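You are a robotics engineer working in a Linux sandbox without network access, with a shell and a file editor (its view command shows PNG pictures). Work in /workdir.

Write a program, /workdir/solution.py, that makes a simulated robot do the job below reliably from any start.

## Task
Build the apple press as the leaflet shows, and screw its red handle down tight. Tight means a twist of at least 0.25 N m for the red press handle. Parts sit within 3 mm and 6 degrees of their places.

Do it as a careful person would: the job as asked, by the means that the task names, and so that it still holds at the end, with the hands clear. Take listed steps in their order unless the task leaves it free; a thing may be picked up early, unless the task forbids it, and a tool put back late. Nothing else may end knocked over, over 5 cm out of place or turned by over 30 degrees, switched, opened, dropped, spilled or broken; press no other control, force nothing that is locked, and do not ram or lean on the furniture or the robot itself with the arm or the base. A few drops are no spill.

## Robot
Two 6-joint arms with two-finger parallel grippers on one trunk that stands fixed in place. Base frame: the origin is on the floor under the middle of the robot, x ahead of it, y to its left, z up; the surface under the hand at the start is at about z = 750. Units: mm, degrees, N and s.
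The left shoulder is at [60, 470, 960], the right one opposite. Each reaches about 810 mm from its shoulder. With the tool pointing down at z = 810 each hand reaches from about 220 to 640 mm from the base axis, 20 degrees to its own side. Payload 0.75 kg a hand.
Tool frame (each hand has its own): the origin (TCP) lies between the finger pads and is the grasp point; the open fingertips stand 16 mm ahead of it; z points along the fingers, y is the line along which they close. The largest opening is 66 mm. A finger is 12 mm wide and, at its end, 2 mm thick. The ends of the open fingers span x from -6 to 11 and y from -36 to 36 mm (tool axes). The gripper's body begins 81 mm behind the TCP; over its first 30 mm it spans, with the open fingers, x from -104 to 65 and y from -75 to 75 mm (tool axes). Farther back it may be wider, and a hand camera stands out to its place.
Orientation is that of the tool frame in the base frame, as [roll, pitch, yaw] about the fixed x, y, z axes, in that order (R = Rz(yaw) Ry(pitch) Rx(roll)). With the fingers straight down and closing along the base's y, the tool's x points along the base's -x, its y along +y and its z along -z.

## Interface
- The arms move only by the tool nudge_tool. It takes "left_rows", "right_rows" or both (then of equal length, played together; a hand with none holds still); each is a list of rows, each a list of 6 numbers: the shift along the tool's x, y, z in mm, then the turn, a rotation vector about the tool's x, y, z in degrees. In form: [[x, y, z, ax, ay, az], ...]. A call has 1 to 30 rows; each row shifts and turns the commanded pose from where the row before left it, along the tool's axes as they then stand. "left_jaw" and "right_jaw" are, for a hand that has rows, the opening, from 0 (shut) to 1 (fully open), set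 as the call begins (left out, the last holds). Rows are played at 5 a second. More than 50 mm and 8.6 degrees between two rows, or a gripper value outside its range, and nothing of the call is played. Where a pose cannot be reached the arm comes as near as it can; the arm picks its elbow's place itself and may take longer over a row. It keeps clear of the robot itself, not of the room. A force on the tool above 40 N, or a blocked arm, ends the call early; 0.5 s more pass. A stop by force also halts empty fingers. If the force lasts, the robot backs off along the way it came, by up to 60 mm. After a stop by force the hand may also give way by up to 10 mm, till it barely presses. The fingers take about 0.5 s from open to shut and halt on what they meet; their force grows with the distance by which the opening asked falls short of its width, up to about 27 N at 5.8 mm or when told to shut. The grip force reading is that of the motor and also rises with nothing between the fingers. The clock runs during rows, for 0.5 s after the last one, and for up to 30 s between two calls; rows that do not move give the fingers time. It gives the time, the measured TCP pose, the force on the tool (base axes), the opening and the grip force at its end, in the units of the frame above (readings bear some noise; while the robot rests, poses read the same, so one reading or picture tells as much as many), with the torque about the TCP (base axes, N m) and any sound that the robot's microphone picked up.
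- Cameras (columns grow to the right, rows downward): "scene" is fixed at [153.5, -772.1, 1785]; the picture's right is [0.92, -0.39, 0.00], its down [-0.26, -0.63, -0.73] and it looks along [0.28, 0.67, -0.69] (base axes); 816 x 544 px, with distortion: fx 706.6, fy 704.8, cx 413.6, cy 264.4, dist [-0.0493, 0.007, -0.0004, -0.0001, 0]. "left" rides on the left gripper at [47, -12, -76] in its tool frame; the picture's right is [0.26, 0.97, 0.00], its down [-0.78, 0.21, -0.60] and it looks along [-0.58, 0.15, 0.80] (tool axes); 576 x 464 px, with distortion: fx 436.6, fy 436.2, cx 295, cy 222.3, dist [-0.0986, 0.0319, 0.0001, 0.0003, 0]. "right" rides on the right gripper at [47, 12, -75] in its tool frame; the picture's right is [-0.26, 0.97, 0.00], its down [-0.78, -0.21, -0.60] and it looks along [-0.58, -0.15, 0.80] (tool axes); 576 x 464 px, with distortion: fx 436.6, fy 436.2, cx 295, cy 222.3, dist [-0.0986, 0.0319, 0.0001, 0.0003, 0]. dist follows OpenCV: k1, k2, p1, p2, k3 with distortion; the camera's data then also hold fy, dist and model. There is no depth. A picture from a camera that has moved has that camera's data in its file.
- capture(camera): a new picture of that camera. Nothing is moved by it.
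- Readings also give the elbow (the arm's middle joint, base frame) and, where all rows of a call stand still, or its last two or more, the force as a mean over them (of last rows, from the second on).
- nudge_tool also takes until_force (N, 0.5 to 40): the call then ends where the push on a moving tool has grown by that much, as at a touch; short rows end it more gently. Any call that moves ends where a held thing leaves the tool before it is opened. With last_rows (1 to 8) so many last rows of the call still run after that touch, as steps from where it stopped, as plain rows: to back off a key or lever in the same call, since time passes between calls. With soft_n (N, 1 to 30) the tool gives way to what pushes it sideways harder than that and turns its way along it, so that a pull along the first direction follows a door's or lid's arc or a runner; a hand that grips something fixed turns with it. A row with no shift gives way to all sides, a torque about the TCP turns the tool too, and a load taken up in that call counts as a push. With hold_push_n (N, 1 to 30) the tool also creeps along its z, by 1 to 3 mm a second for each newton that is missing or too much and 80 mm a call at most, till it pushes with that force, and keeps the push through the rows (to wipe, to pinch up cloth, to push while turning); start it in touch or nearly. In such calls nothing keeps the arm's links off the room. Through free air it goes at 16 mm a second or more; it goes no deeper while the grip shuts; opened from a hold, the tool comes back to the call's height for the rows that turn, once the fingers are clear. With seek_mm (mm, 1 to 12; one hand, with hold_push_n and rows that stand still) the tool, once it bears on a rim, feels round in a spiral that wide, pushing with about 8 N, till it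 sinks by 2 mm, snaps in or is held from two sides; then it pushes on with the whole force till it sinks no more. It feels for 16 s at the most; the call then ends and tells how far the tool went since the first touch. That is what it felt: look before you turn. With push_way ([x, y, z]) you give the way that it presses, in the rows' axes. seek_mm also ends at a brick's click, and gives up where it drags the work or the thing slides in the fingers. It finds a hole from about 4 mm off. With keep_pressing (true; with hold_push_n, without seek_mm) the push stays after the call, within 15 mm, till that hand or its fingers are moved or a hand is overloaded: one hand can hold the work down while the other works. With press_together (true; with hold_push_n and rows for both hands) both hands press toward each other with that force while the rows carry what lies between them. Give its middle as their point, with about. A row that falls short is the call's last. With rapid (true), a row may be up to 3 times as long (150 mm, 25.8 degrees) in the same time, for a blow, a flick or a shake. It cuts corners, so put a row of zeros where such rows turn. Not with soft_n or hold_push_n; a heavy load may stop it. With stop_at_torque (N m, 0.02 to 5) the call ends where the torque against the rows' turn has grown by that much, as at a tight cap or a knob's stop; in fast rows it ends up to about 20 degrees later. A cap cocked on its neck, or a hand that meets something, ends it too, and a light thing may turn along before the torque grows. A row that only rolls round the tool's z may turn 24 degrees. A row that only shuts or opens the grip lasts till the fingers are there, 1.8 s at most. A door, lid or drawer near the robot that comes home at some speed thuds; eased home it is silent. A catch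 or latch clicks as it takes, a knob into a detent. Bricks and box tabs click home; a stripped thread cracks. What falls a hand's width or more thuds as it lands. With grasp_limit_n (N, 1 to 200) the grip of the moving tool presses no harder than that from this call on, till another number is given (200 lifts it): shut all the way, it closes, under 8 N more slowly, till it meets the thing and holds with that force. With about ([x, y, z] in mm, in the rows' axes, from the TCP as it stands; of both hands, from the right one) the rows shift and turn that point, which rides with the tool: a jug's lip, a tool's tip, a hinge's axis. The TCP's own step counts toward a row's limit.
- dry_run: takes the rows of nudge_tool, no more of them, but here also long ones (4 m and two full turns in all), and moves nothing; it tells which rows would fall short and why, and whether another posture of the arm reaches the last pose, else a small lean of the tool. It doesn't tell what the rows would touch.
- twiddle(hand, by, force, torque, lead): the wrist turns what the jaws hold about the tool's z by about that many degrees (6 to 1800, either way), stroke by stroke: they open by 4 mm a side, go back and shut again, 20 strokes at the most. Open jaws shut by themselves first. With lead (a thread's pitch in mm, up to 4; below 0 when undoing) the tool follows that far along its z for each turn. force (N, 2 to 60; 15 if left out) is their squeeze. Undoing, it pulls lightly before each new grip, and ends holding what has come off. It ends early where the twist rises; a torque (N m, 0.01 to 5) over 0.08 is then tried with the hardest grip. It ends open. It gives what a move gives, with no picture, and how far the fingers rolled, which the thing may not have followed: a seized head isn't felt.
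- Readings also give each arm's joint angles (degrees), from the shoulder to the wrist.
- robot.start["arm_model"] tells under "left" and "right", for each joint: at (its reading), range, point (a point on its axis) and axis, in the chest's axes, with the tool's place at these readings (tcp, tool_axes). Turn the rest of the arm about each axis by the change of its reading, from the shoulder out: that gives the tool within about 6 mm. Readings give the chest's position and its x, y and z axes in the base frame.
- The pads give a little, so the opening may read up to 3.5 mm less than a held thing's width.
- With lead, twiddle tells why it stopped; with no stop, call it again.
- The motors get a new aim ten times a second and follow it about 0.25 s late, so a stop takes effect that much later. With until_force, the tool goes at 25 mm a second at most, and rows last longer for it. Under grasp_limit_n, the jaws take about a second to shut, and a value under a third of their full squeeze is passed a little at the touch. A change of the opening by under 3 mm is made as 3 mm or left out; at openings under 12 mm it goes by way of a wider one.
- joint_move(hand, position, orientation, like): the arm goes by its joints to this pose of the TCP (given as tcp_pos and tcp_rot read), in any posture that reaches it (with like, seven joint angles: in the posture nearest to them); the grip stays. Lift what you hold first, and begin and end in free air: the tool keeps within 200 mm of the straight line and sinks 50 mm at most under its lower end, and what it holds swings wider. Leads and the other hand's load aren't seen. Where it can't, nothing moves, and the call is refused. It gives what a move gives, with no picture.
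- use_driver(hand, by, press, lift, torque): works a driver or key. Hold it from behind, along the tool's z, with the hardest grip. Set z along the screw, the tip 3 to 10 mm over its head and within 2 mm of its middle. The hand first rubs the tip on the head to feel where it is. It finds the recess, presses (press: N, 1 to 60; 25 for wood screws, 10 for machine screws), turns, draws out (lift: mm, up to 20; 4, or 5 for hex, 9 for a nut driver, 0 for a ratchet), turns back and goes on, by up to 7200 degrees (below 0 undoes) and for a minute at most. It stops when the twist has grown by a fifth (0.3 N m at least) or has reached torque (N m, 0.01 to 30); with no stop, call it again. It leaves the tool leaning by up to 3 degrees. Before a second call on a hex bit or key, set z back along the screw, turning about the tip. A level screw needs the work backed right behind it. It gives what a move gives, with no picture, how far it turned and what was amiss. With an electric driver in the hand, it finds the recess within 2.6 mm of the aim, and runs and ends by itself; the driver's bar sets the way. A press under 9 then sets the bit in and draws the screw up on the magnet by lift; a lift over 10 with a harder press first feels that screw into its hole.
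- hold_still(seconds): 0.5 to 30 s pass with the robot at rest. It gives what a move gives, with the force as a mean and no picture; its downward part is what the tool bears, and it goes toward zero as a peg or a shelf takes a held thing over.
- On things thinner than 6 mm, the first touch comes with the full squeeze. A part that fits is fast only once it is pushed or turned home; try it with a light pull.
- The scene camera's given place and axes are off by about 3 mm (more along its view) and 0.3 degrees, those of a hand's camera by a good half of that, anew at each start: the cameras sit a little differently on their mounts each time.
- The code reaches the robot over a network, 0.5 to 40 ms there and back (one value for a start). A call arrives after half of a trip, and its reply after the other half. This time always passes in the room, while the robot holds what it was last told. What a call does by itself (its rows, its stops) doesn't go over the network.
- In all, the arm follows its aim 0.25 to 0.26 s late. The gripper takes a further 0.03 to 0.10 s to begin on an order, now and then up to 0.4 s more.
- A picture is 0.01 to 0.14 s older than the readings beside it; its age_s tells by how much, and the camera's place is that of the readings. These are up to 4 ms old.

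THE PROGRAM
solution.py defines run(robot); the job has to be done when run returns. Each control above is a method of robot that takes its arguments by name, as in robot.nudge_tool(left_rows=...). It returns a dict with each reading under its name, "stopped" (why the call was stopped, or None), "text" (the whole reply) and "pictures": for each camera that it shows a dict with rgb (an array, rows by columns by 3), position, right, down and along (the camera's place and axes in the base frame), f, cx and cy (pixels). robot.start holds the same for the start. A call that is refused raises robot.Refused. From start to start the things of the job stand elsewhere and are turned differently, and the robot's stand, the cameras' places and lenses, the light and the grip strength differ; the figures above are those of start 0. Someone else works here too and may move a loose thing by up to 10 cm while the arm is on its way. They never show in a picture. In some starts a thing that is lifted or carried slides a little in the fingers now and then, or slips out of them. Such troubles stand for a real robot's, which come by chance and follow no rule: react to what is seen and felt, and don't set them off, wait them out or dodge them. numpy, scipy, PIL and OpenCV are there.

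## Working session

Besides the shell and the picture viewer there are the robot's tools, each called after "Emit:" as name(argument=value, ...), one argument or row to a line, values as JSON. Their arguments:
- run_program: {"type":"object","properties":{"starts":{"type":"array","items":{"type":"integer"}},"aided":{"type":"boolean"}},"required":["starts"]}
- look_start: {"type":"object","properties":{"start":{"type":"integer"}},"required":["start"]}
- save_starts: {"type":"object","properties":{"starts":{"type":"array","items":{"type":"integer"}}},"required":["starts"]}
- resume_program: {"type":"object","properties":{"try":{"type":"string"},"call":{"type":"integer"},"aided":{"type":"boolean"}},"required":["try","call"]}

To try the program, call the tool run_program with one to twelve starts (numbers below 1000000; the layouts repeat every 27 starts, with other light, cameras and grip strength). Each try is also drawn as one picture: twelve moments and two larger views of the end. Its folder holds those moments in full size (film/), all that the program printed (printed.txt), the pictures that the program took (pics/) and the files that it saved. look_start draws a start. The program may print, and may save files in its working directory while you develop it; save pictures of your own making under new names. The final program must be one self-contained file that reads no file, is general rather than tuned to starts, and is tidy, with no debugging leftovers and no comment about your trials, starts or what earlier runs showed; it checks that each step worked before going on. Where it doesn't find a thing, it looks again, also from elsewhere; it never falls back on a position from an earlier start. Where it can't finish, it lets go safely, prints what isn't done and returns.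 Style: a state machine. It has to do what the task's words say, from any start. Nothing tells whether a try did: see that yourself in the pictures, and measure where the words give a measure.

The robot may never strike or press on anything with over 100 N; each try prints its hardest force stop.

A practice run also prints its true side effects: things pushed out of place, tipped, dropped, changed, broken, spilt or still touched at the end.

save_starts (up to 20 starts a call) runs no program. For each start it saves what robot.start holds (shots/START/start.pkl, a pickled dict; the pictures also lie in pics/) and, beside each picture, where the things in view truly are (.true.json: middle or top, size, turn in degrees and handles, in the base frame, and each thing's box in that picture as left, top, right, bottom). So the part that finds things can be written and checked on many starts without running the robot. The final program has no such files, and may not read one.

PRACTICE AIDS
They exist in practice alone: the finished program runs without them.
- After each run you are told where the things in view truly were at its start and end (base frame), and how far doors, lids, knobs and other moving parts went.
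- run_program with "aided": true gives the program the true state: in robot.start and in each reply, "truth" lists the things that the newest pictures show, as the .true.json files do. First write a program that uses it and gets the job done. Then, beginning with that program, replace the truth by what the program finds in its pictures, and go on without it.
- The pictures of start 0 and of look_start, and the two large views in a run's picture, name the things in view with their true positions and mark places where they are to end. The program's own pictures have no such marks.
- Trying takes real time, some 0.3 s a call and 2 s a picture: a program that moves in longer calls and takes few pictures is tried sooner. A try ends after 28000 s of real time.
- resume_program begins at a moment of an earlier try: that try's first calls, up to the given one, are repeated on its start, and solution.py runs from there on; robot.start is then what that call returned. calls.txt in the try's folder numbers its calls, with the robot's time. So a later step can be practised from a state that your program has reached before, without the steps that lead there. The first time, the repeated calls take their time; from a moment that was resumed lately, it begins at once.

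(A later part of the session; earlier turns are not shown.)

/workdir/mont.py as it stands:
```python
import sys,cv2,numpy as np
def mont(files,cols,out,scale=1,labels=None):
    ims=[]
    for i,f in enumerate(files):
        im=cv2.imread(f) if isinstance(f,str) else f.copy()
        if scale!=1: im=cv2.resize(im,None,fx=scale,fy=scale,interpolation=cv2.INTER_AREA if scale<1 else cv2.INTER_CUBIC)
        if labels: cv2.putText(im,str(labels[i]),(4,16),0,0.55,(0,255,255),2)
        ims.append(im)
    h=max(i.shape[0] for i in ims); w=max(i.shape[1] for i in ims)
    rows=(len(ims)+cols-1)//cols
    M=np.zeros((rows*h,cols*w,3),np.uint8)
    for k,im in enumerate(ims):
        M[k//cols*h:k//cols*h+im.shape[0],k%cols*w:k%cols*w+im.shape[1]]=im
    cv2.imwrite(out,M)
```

View /workdir/v/sc0.png

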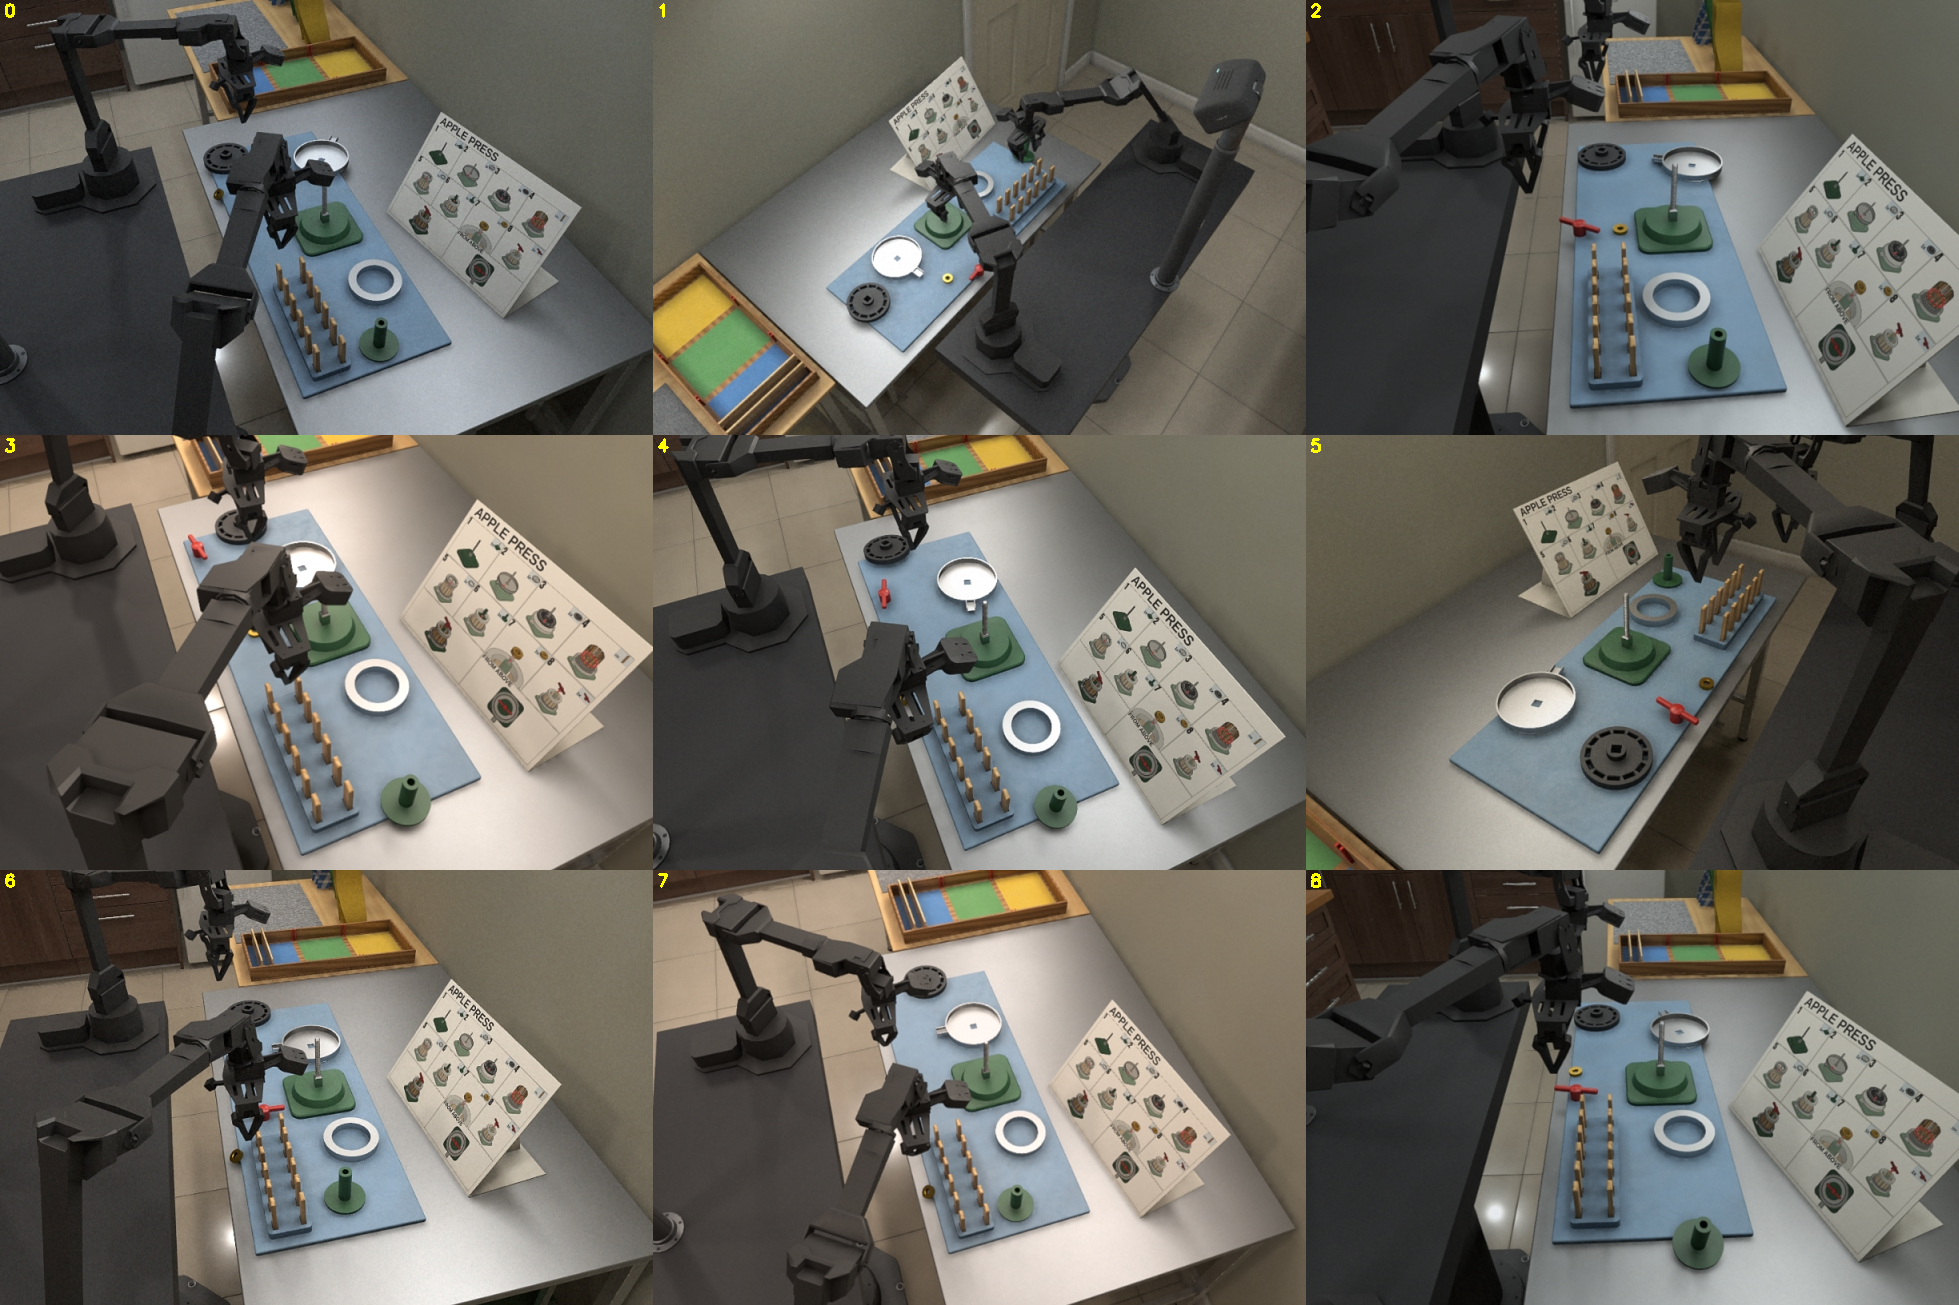

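View /workdir/v/sc1.png

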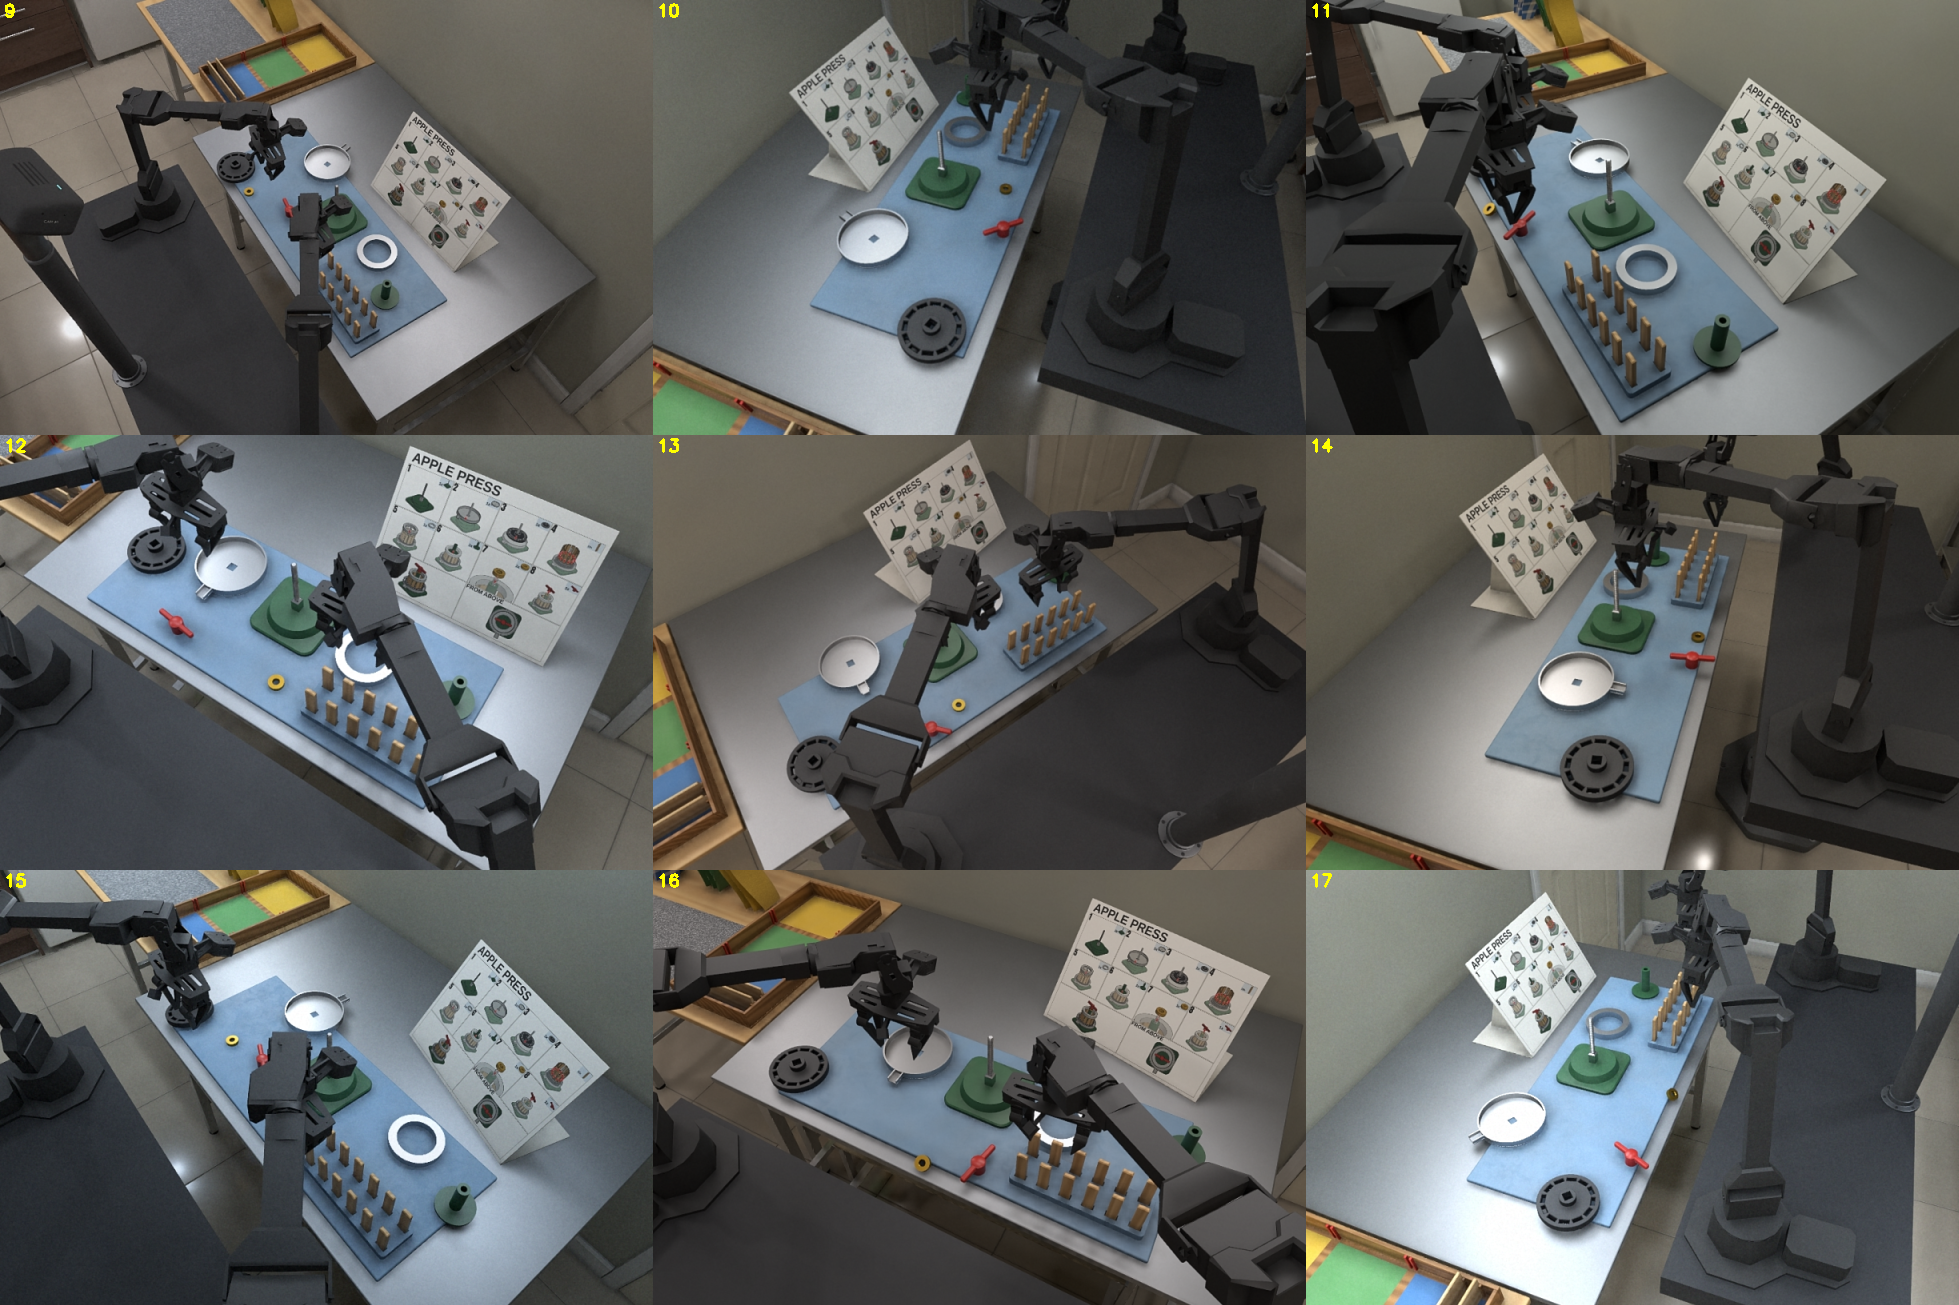

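View /workdir/v/sc2.png

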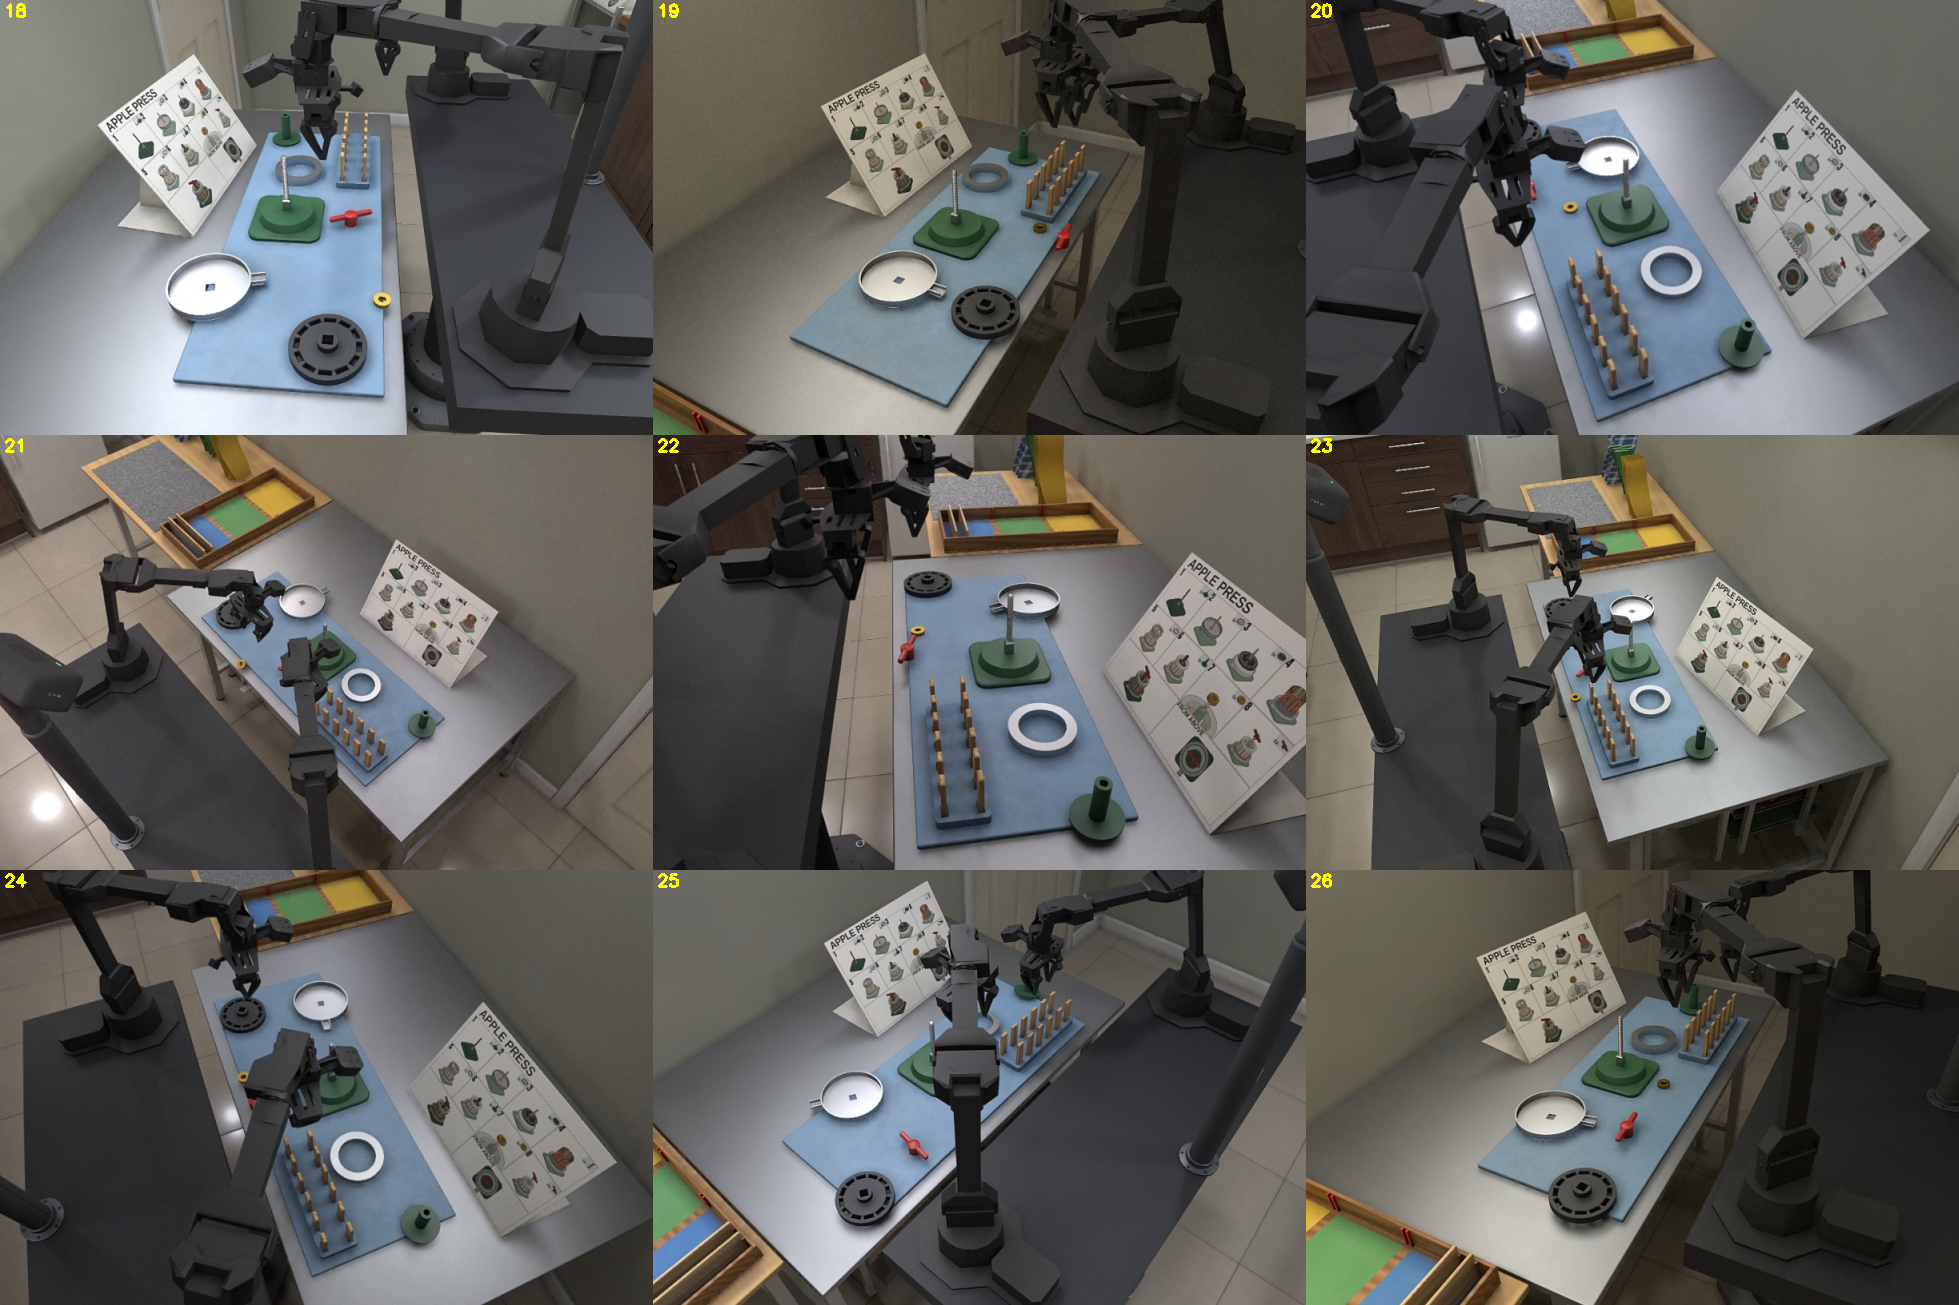

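```bash
cd /workdir; cat > dev.py <<'E'
import numpy as np, cv2, pickle, json
def K(p): return np.array([[p['f'],0,p['cx']],[0,p['fy'],p['cy']],[0,0,1.]])
def Rc(p): return np.array([p['right'],p['down'],p['along']],float).T
def ray(p,uv):
    n=cv2.undistortPoints(np.array(uv,float).reshape(-1,1,2),K(p),np.array(p['dist'],float)).reshape(-1,2)
    return np.c_[n,np.ones(len(n))]@Rc(p).T
def onz(p,uv,z):
    d=ray(p,uv); o=np.array(p['position'])
    return o+d*((z-o[2])/d[:,2])[:,None]
def start(i): return pickle.load(open(f'/workdir/shots/{i}/start.pkl','rb'))
def ortho(p,z,x0=200,x1=800,y0=-450,y1=800,s=1.0):
    xs=np.arange(x1,x0,-1/s); ys=np.arange(y1,y0,-1/s)
    X,Y=np.meshgrid(xs,ys,indexing='ij')
    P=np.stack([X,Y,np.full_like(X,z)],-1).reshape(-1,3)
    Q=(P-np.array(p['position']))@Rc(p)
    uv,_=cv2.projectPoints(Q,np.zeros(3),np.zeros(3),K(p),np.array(p['dist'],float))
    uv=uv.reshape(X.shape+(2,)).astype(np.float32)
    return cv2.remap(p['rgb'],uv[...,0],uv[...,1],cv2.INTER_CUBIC)
E
python3 -c "
from dev import *
p=start(0)['pictures']['scene']
print(onz(p,[[485,265],[630,395]],750))
print(onz(p,[[407,272]],800),onz(p,[[273,243]],768))
print(onz(p,[[380,497],[561,434]],762))
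from mont import *
ims=[ortho(start(i)['pictures']['scene'],765,s=0.7)[...,::-1] for i in (0,2,12,18,22,5)]
mont(ims,2,'v/a.png')
"
```

```text
[[ 716.88191978  180.19129983  750.        ]
 [ 803.08931852 -225.10114038  750.        ]]
[[535.70378467 176.32016539 800.        ]] [[314.06617737 403.57612206 768.        ]]
[[ 317.55888297 -243.08810688  762.        ]
 [ 640.24842639 -253.17789087  762.        ]]
```

View /workdir/v/a.png

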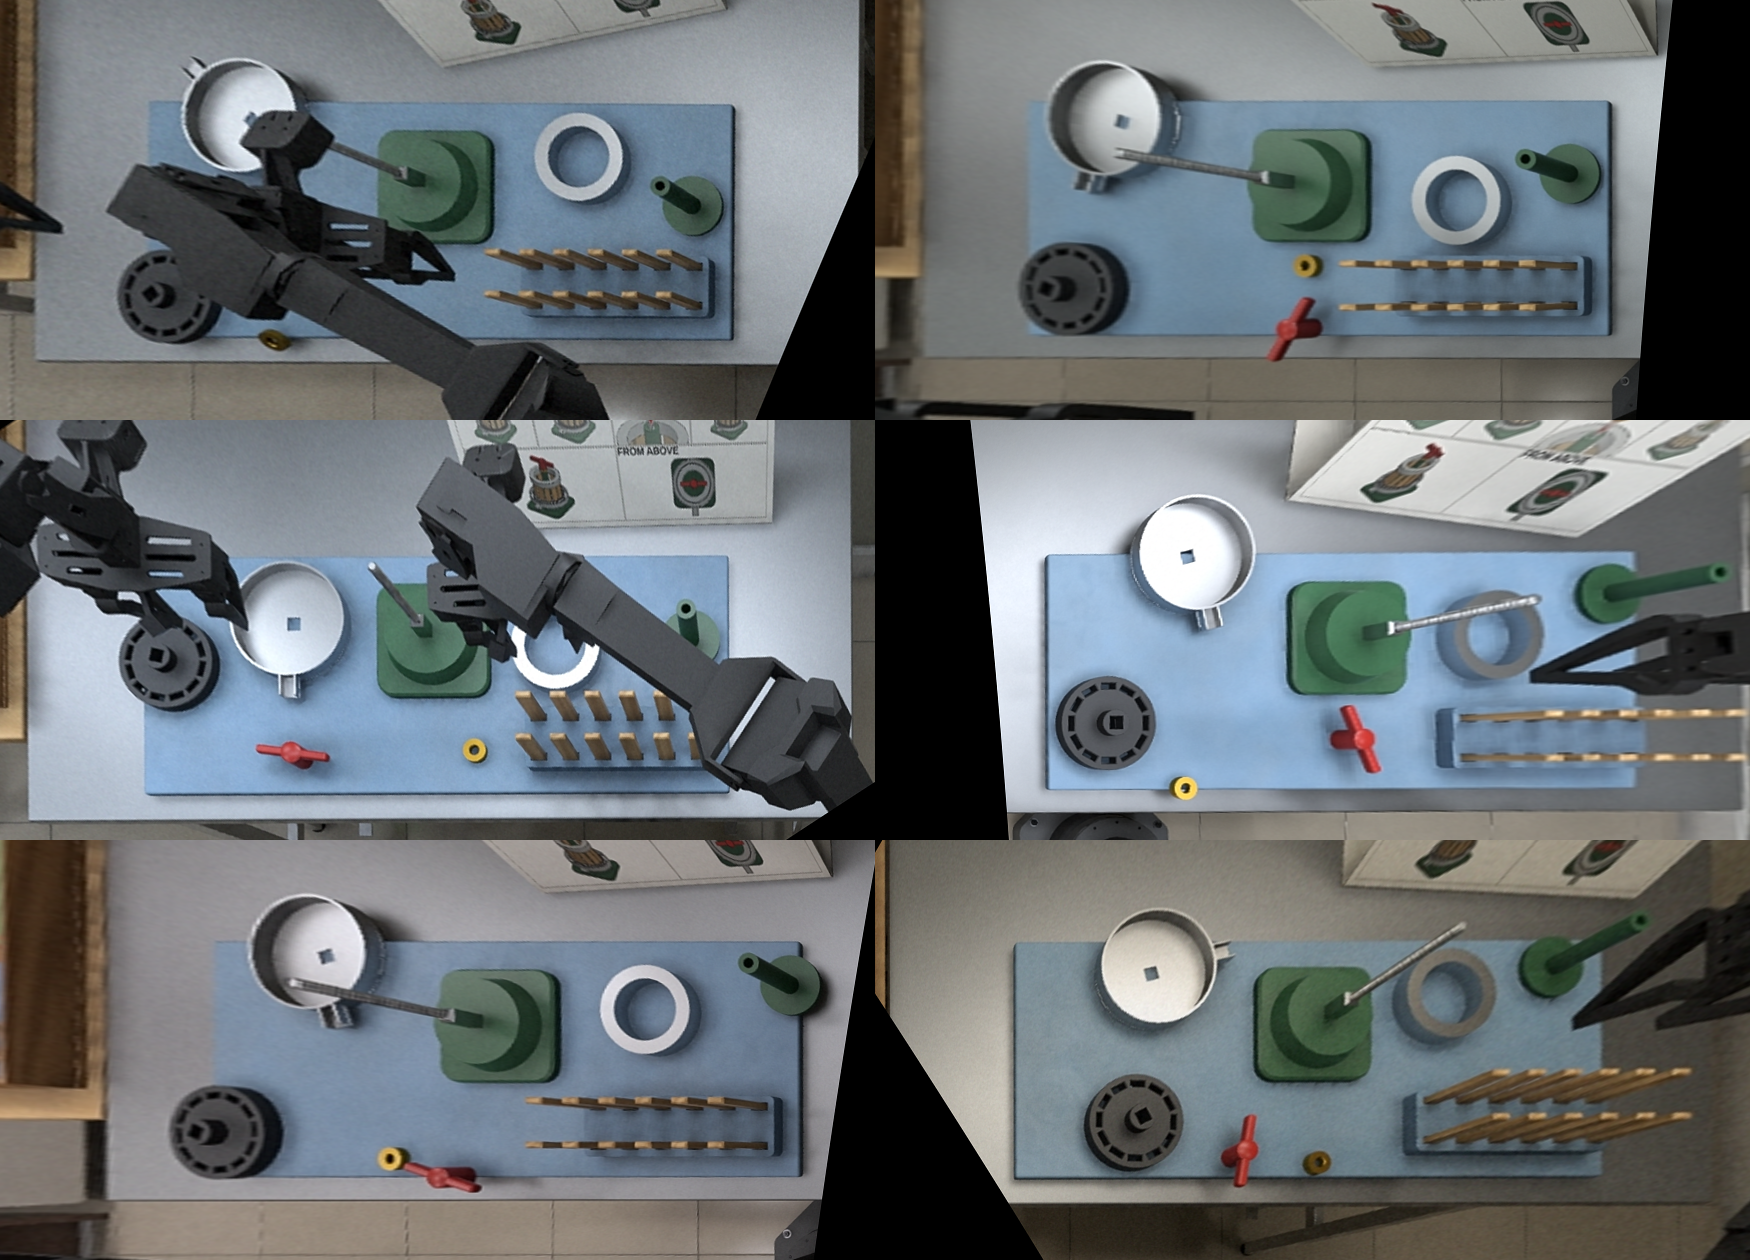

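```bash
cd /workdir; python3 -c "
import json
for i in range(27):
    th={}
    for c in ['scene','left','right']:
        for t in json.load(open(f'shots/{i}/pics/000_{c}.true.json'))['things']:
            if 'stave' not in t['name']: th[t['name']]=t
    print(i,' | '.join(f\"{n.split()[-1]} {[int(a) for a in t['centre']]} y{t['yaw']:.0f} t{t['tilt']} {[int(a) for a in t['foot_top_z']]}\" for n,t in th.items()))
"
cat > solution.py <<'E'
import numpy as np, cv2, pickle
from scipy.spatial.transform import Rotation as Rot
def rpy(a): return Rot.from_euler('xyz',a,degrees=True).as_matrix()
DOWN=np.diag([-1.,1,-1])
def Rz(a): return Rot.from_euler('z',a,degrees=True).as_matrix()
def Ry(a): return Rot.from_euler('y',a,degrees=True).as_matrix()
def Rx(a): return Rot.from_euler('x',a,degrees=True).as_matrix()
class Arm:
    def __init__(s,robot,side):
        s.r=robot; s.side=side
        s.p=np.array(robot.start[side+'_tcp_pos']); s.R=rpy(robot.start[side+'_tcp_rot'])
    def move(s,p,R,step=30,**kw):
        p=np.array(p,float)
        rv=Rot.from_matrix(s.R.T@R).as_rotvec()
        n=int(max(1,np.ceil(np.linalg.norm(p-s.p)/step),np.ceil(np.degrees(np.linalg.norm(rv))/8)))
        rows=[];cur=s.R
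        for i in range(n):
            rows.append(list(map(float,np.r_[cur.T@(p-s.p)/n,np.degrees(rv)/n])))
            cur=cur@Rot.from_rotvec(rv/n).as_matrix()
        r=s.r.nudge_tool(**{s.side+'_rows':rows},**kw)
        s.p=p;s.R=R
        mp=np.array(r[s.side+'_tcp_pos']);mR=rpy(r[s.side+'_tcp_rot'])
        print(s.side,'t',r['t'],'cmd',p,'err',(mp-p).round(1),Rot.from_matrix(mR@R.T).as_rotvec(degrees=True).round(2),'F',r[s.side+'_wrist_force'],r['stopped'],list(r.get('pictures',{})))
        return r
def run(robot):
    print([a for a in dir(robot) if not a.startswith('_')])
    R=Arm(robot,'right'); L=Arm(robot,'left')
    r=R.move([400,-30,1020],DOWN); print(r['text']); print({k:v for k,v in r.items() if k not in('pictures','text')})
    for k in range(3): R.move(R.p,R.R)
    R.move([400,-30,1050],DOWN)
    R.move([400,-30,1020],DOWN)
    R.move([450,-30,1020],DOWN)
    R.move([400,-30,1020],DOWN)
    for p,a in (([540,-30,1030],-15),([620,-110,1010],-20),([620,-20,1010],-20),([600,40,1010],-20),([620,-20,930],-20),([620,-110,930],-20),([600,40,930],-20)):
        R.move(p,Ry(a)@DOWN)
        r=robot.capture(camera='right')
    print(r['text'],list(r))
    R.move([450,-130,1050],DOWN)
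E
```

```text
0 pan [638, 454, 772] y136 t0 [762, 782] | floor [373, 553, 777] y38 t0 [762, 792] | hoop [572, -34, 771] y60 t0 [762, 781] | piston [508, -188, 803] y-165 t0 [762, 844]
1 pan [494, 430, 772] y-90 t0 [762, 782] | floor [460, 602, 777] y-177 t0 [762, 792] | hoop [509, 33, 771] y-8 t0 [762, 781] | piston [473, -208, 800] y7 t15 [748, 851]
2 pan [612, 459, 772] y-108 t0 [762, 782] | floor [386, 516, 777] y156 t0 [762, 792] | hoop [510, -40, 771] y83 t0 [762, 781] | piston [550, -190, 803] y-153 t0 [762, 844]
3 pan [494, 280, 772] y-90 t0 [762, 782] | floor [419, 486, 777] y158 t0 [762, 792] | hoop [518, -100, 771] y-90 t0 [762, 781] | piston [462, -327, 803] y8 t0 [762, 844]
4 pan [570, 438, 772] y-16 t0 [762, 782] | floor [408, 658, 776] y-158 t10 [747, 805] | hoop [542, -10, 771] y-54 t0 [762, 781] | piston [513, -182, 803] y-159 t0 [762, 844]
5 pan [610, 395, 772] y13 t0 [762, 782] | floor [392, 437, 777] y28 t0 [762, 792] | hoop [568, 0, 771] y-90 t0 [762, 781] | piston [613, -158, 803] y77 t0 [762, 844]
6 pan [544, 380, 772] y-90 t0 [762, 782] | floor [410, 578, 777] y-38 t0 [762, 792] | hoop [568, 0, 771] y-90 t0 [762, 781] | piston [513, -153, 803] y81 t0 [762, 844]
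7 pan [594, 430, 772] y-90 t0 [762, 782] | floor [517, 644, 777] y-48 t0 [762, 792] | hoop [618, 50, 771] y-90 t0 [762, 781] | piston [546, -125, 803] y88 t0 [762, 844]
8 pan [601, 418, 772] y-158 t0 [762, 782] | floor [378, 489, 777] y160 t0 [762, 792] | hoop [568, 0, 771] y-90 t0 [762, 781] | piston [560, -263, 799] y180 t13 [749, 848]
9 pan [643, 398, 772] y105 t0 [762, 782] | floor [352, 544, 777] y98 t0 [762, 792] | hoop [568, 0, 771] y-90 t0 [762, 781] | piston [504, -136, 803] y-58 t0 [762, 844]
10 pan [625, 400, 772] y70 t0 [762, 782] | floor [394, 570, 777] y-15 t0 [762, 792] | hoop [554, -31, 771] y-54 t0 [762, 781] | piston [605, -202, 803] y-117 t0 [762, 844]
11 pan [617, 315, 772] y-166 t0 [762, 782] | floor [371, 439, 777] y-7 t0 [762, 792] | hoop [519, -96, 771] y-161 t0 [762, 781] | piston [531, -313, 803] y-31 t0 [762, 844]
12 pan [494, 380, 772] y-90 t0 [762, 782] | floor [451, 554, 777] y77 t0 [762, 792] | hoop [470, 4, 771] y175 t0 [762, 781] | piston [482, -185, 803] y162 t0 [762, 844]
13 pan [572, 349, 772] y-94 t0 [762, 782] | floor [384, 536, 777] y-164 t0 [762, 792] | hoop [551, -55, 771] y-90 t0 [762, 781] | piston [503, -313, 799] y57 t13 [746, 851]
14 pan [544, 380, 772] y-90 t0 [762, 782] | floor [442, 570, 777] y-77 t0 [762, 792] | hoop [568, 0, 771] y-90 t0 [762, 781] | piston [527, -157, 803] y-76 t0 [762, 844]
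15 pan [708, 339, 772] y85 t0 [762, 782] | floor [430, 561, 775] y-107 t9 [747, 804] | hoop [630, -119, 771] y-118 t0 [762, 781] | piston [587, -277, 803] y-108 t0 [762, 844]
16 pan [544, 280, 772] y-90 t0 [762, 782] | floor [388, 492, 777] y-126 t0 [762, 792] | hoop [515, -91, 771] y-76 t0 [762, 781] | piston [566, -338, 803] y-27 t0 [762, 844]
17 pan [650, 328, 772] y150 t0 [762, 782] | floor [419, 480, 777] y47 t0 [762, 792] | hoop [568, -100, 771] y-90 t0 [762, 781] | piston [524, -296, 803] y76 t0 [762, 844]
18 pan [586, 351, 772] y-77 t0 [762, 782] | floor [363, 475, 777] y-90 t0 [762, 792] | hoop [484, -65, 771] y-173 t0 [762, 781] | piston [544, -241, 803] y178 t0 [762, 844]
19 pan [544, 380, 772] y-90 t0 [762, 782] | floor [355, 385, 777] y-177 t0 [762, 792] | hoop [581, -62, 771] y-4 t0 [762, 781] | piston [537, -212, 803] y-76 t0 [762, 844]
20 pan [544, 330, 772] y-90 t0 [762, 782] | floor [361, 521, 777] y-94 t0 [762, 792] | hoop [556, -63, 771] y-68 t0 [762, 781] | piston [606, -262, 803] y-150 t0 [762, 844]
21 pan [689, 358, 772] y81 t0 [762, 782] | floor [463, 475, 777] y-90 t0 [762, 792] | hoop [587, -38, 771] y-80 t0 [762, 781] | piston [630, -263, 803] y-109 t0 [762, 844]
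22 pan [620, 325, 772] y-72 t0 [762, 782] | floor [382, 463, 777] y65 t0 [762, 792] | hoop [553, -139, 771] y94 t0 [762, 781] | piston [591, -333, 803] y-18 t0 [762, 844]
23 pan [633, 454, 772] y123 t0 [762, 782] | floor [382, 530, 777] y110 t0 [762, 792] | hoop [531, -16, 771] y17 t0 [762, 781] | piston [606, -224, 803] y63 t0 [762, 844]
24 pan [560, 399, 772] y-12 t0 [762, 782] | floor [336, 453, 777] y-123 t0 [762, 792] | hoop [459, -84, 771] y-177 t0 [762, 781] | piston [523, -278, 803] y-134 t0 [762, 844]
25 pan [581, 358, 772] y150 t0 [762, 782] | floor [325, 526, 777] y-33 t0 [762, 792] | hoop [502, -74, 771] y180 t0 [762, 781] | piston [488, -304, 801] y-167 t17 [747, 855]
26 pan [585, 352, 772] y-81 t0 [762, 782] | floor [413, 533, 777] y176 t0 [762, 792] | hoop [521, -45, 771] y175 t0 [762, 781] | piston [490, -270, 803] y71 t0 [762, 844]
```

Emit:
run_program(
  starts=[0],
)

```text
start 0: the program ran to its end; ended at 18 s after 23 calls; force stops 0; side effects: none; picture: runs/004_start0/film.png
truly, at the start (base frame, mm): steel juice pan middle [638.0, 454.0, 772.0], turned 136.0 degrees; black slotted floor middle [373.0, 553.0, 777.0], turned 38.0 degrees; beech stave middle [363.0, 27.0, 807.0], turned 0.0 degrees; beech stave middle [363.0, -18.0, 807.0], turned 0.0 degrees; beech stave middle [363.0, -63.0, 807.0], turned 0.0 degrees; beech stave middle [363.0, -108.0, 807.0], turned 0.0 degrees; beech stave middle [363.0, -153.0, 807.0], turned 0.0 degrees; beech stave middle [363.0, -198.0, 807.0], turned 0.0 degrees; beech stave middle [418.0, 27.0, 807.0], turned 0.0 degrees; beech stave middle [418.0, -18.0, 807.0], turned 0.0 degrees; beech stave middle [418.0, -63.0, 807.0], turned 0.0 degrees; beech stave middle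 [418.0, -108.0, 807.0], turned 0.0 degrees; beech stave middle [418.0, -153.0, 807.0], turned 0.0 degrees; beech stave middle [418.0, -198.0, 807.0], turned 0.0 degrees; steel hoop middle [572.0, -34.0, 771.0], turned 60.0 degrees; green press piston middle [508.0, -188.0, 803.0], turned -165.0 degrees
truly, at the end (base frame, mm): steel juice pan middle [638.0, 454.0, 772.0], turned 136.0 degrees; black slotted floor middle [373.0, 553.0, 777.0], turned 38.0 degrees; beech stave middle [363.0, -18.0, 807.0], turned 0.0 degrees; beech stave middle [363.0, -63.0, 807.0], turned 0.0 degrees; beech stave middle [363.0, -108.0, 807.0], turned 0.0 degrees; beech stave middle [363.0, -153.0, 807.0], turned 0.0 degrees; beech stave middle [363.0, -198.0, 807.0], turned 0.0 degrees; beech stave middle [418.0, -18.0, 807.0], turned 0.0 degrees; beech stave middle [418.0, -63.0, 807.0], turned 0.0 degrees; beech stave middle [418.0, -108.0, 807.0], turned 0.0 degrees; beech stave middle [418.0, -153.0, 807.0], turned 0.0 degrees; beech stave middle [418.0, -198.0, 807.0], turned 0.0 degrees; steel hoop middle [572.0, -34.0, 771.0], turned 60.0 degrees; green press piston middle [508.0, -188.0, 803.0], turned -165.0 degrees; brass thrust washer middle [314.0, 412.0, 764.0], turned -68.0 degrees; red press handle middle [328.0, 246.0, 777.0], turned 39.0 degrees
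.1, -0.5], 'left_wrist_torque': [-0.01, -0.02, 0.01], 'left_gripper_width': 65.9, 'left_grip_force': 0.2, 'left_joint angles': [23.4, -0.7, 0.0, 88.9, 0.1, 92.6, 23.2], 'left_elbow': [111.3, 448.1, 1261.2], 'right_tcp_pos': [384.9, -32.1, 1023.2], 'right_tcp_rot': [-179.9, -0.2, 179.5], 'right_wrist_force': [-0.6, -1.7, -0.3], 'right_wrist_torque': [0.08, -0.01, -0.02], 'right_gripper_width': 65.9, 'right_grip_force': 0.1, 'right_joint angles': [53.4, 52.0, 0.0, 13.4, 0.1, 114.8, 53.9], 'right_elbow': [223.0, -250.9, 1097.9], 'right hand out of reach, approached as far as the arm can': 'row 2 (row 2: the arm is stretched; short by 16.0 mm and 0.0 degrees)', "right joints allow a turn about the tool's z of": [120.0, -220.0], 'chest position': [-0.0, -0.2, 959.9], 'chest axes': [[1.0, 0.0, 0.0], [0.0, 1.0, 0.0], [0.0, 0.0, 1.0]]}
right t 1.7 cmd [ 400.  -30. 1020.] err [-15.8  -1.8   3. ] [-0.1  0.1 -0.3] F [-1.0, -0.8, 0.4] None []
right t 2.4 cmd [ 400.  -30. 1020.] err [-15.8  -1.8   3. ] [-0.1  0.1 -0.3] F [-0.7, -1.2, 0.8] None []
right t 3.2 cmd [ 400.  -30. 1020.] err [-15.7  -1.7   3. ] [-0.1  0.1 -0.3] F [-1.3, -1.7, 0.3] None []
right t 3.9 cmd [ 400.  -30. 1050.] err [-15.7  -1.7 -27. ] [-0.1  0.1 -0.3] F [0.2, -0.6, 0.8] None []
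right t 4.8 cmd [ 400.  -30. 1020.] err [-15.   -0.6 -38.5] [-1.1   0.8  -0.29] F [5.8, 7.6, 1.5] None []
right t 5.7 cmd [ 450.  -30. 1020.] err [-41.7  -3.3 -26. ] [-0.   0.  -0.3] F [-1.8, -2.4, -0.2] None []
right t 6.7 cmd [ 400.  -30. 1020.] err [-42.3  -1.1 -38.4] [-0.9   0.7   0.21] F [5.3, 7.5, 1.4] None []
right t 7.8 cmd [ 540.  -30. 1030.] err [-105.2   -3.7  -31.5] [ 0.01  7.   -0.1 ] F [-1.6, -2.0, -0.2] None []
right t 9.2 cmd [ 620. -110. 1010.] err [-105.6   -4.6  -54.8] [-0.47  7.9  -0.34] F [7.6, 6.3, 1.3] None []
right t 10.2 cmd [ 620.  -20. 1010.] err [-108.9  -48.1  -40.9] [0.17 6.8  0.46] F [-2.0, -2.2, 0.1] None []
right t 11.0 cmd [ 600.   40. 1010.] err [ -88.6 -108.   -45.8] [-0.02  7.    0.3 ] F [1.8, 1.8, 1.0] None []
right t 12.4 cmd [620. -20. 930.] err [ -99.6 -108.   -56.4] [-0.68  7.7  -0.1 ] F [6.4, 5.0, -1.3] None []
right t 13.6 cmd [ 620. -110.  930.] err [ -98.3 -107.6  -55.1] [-0.19  7.6  -0.16] F [5.5, 3.1, -1.6] None []
right t 15.4 cmd [600.  40. 930.] err [-100.9 -106.7  -41.5] [0.17 6.8  0.46] F [-4.1, -4.5, -0.1] None []
taken ['stopped', 'text', 'taken', 'pictures']
right t 17.7 cmd [ 450. -130. 1050.] err [ -80.3 -106.3  -31.3] [-0.11  6.6   0.21] F [3.8, 2.2, 2.1] None []
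```

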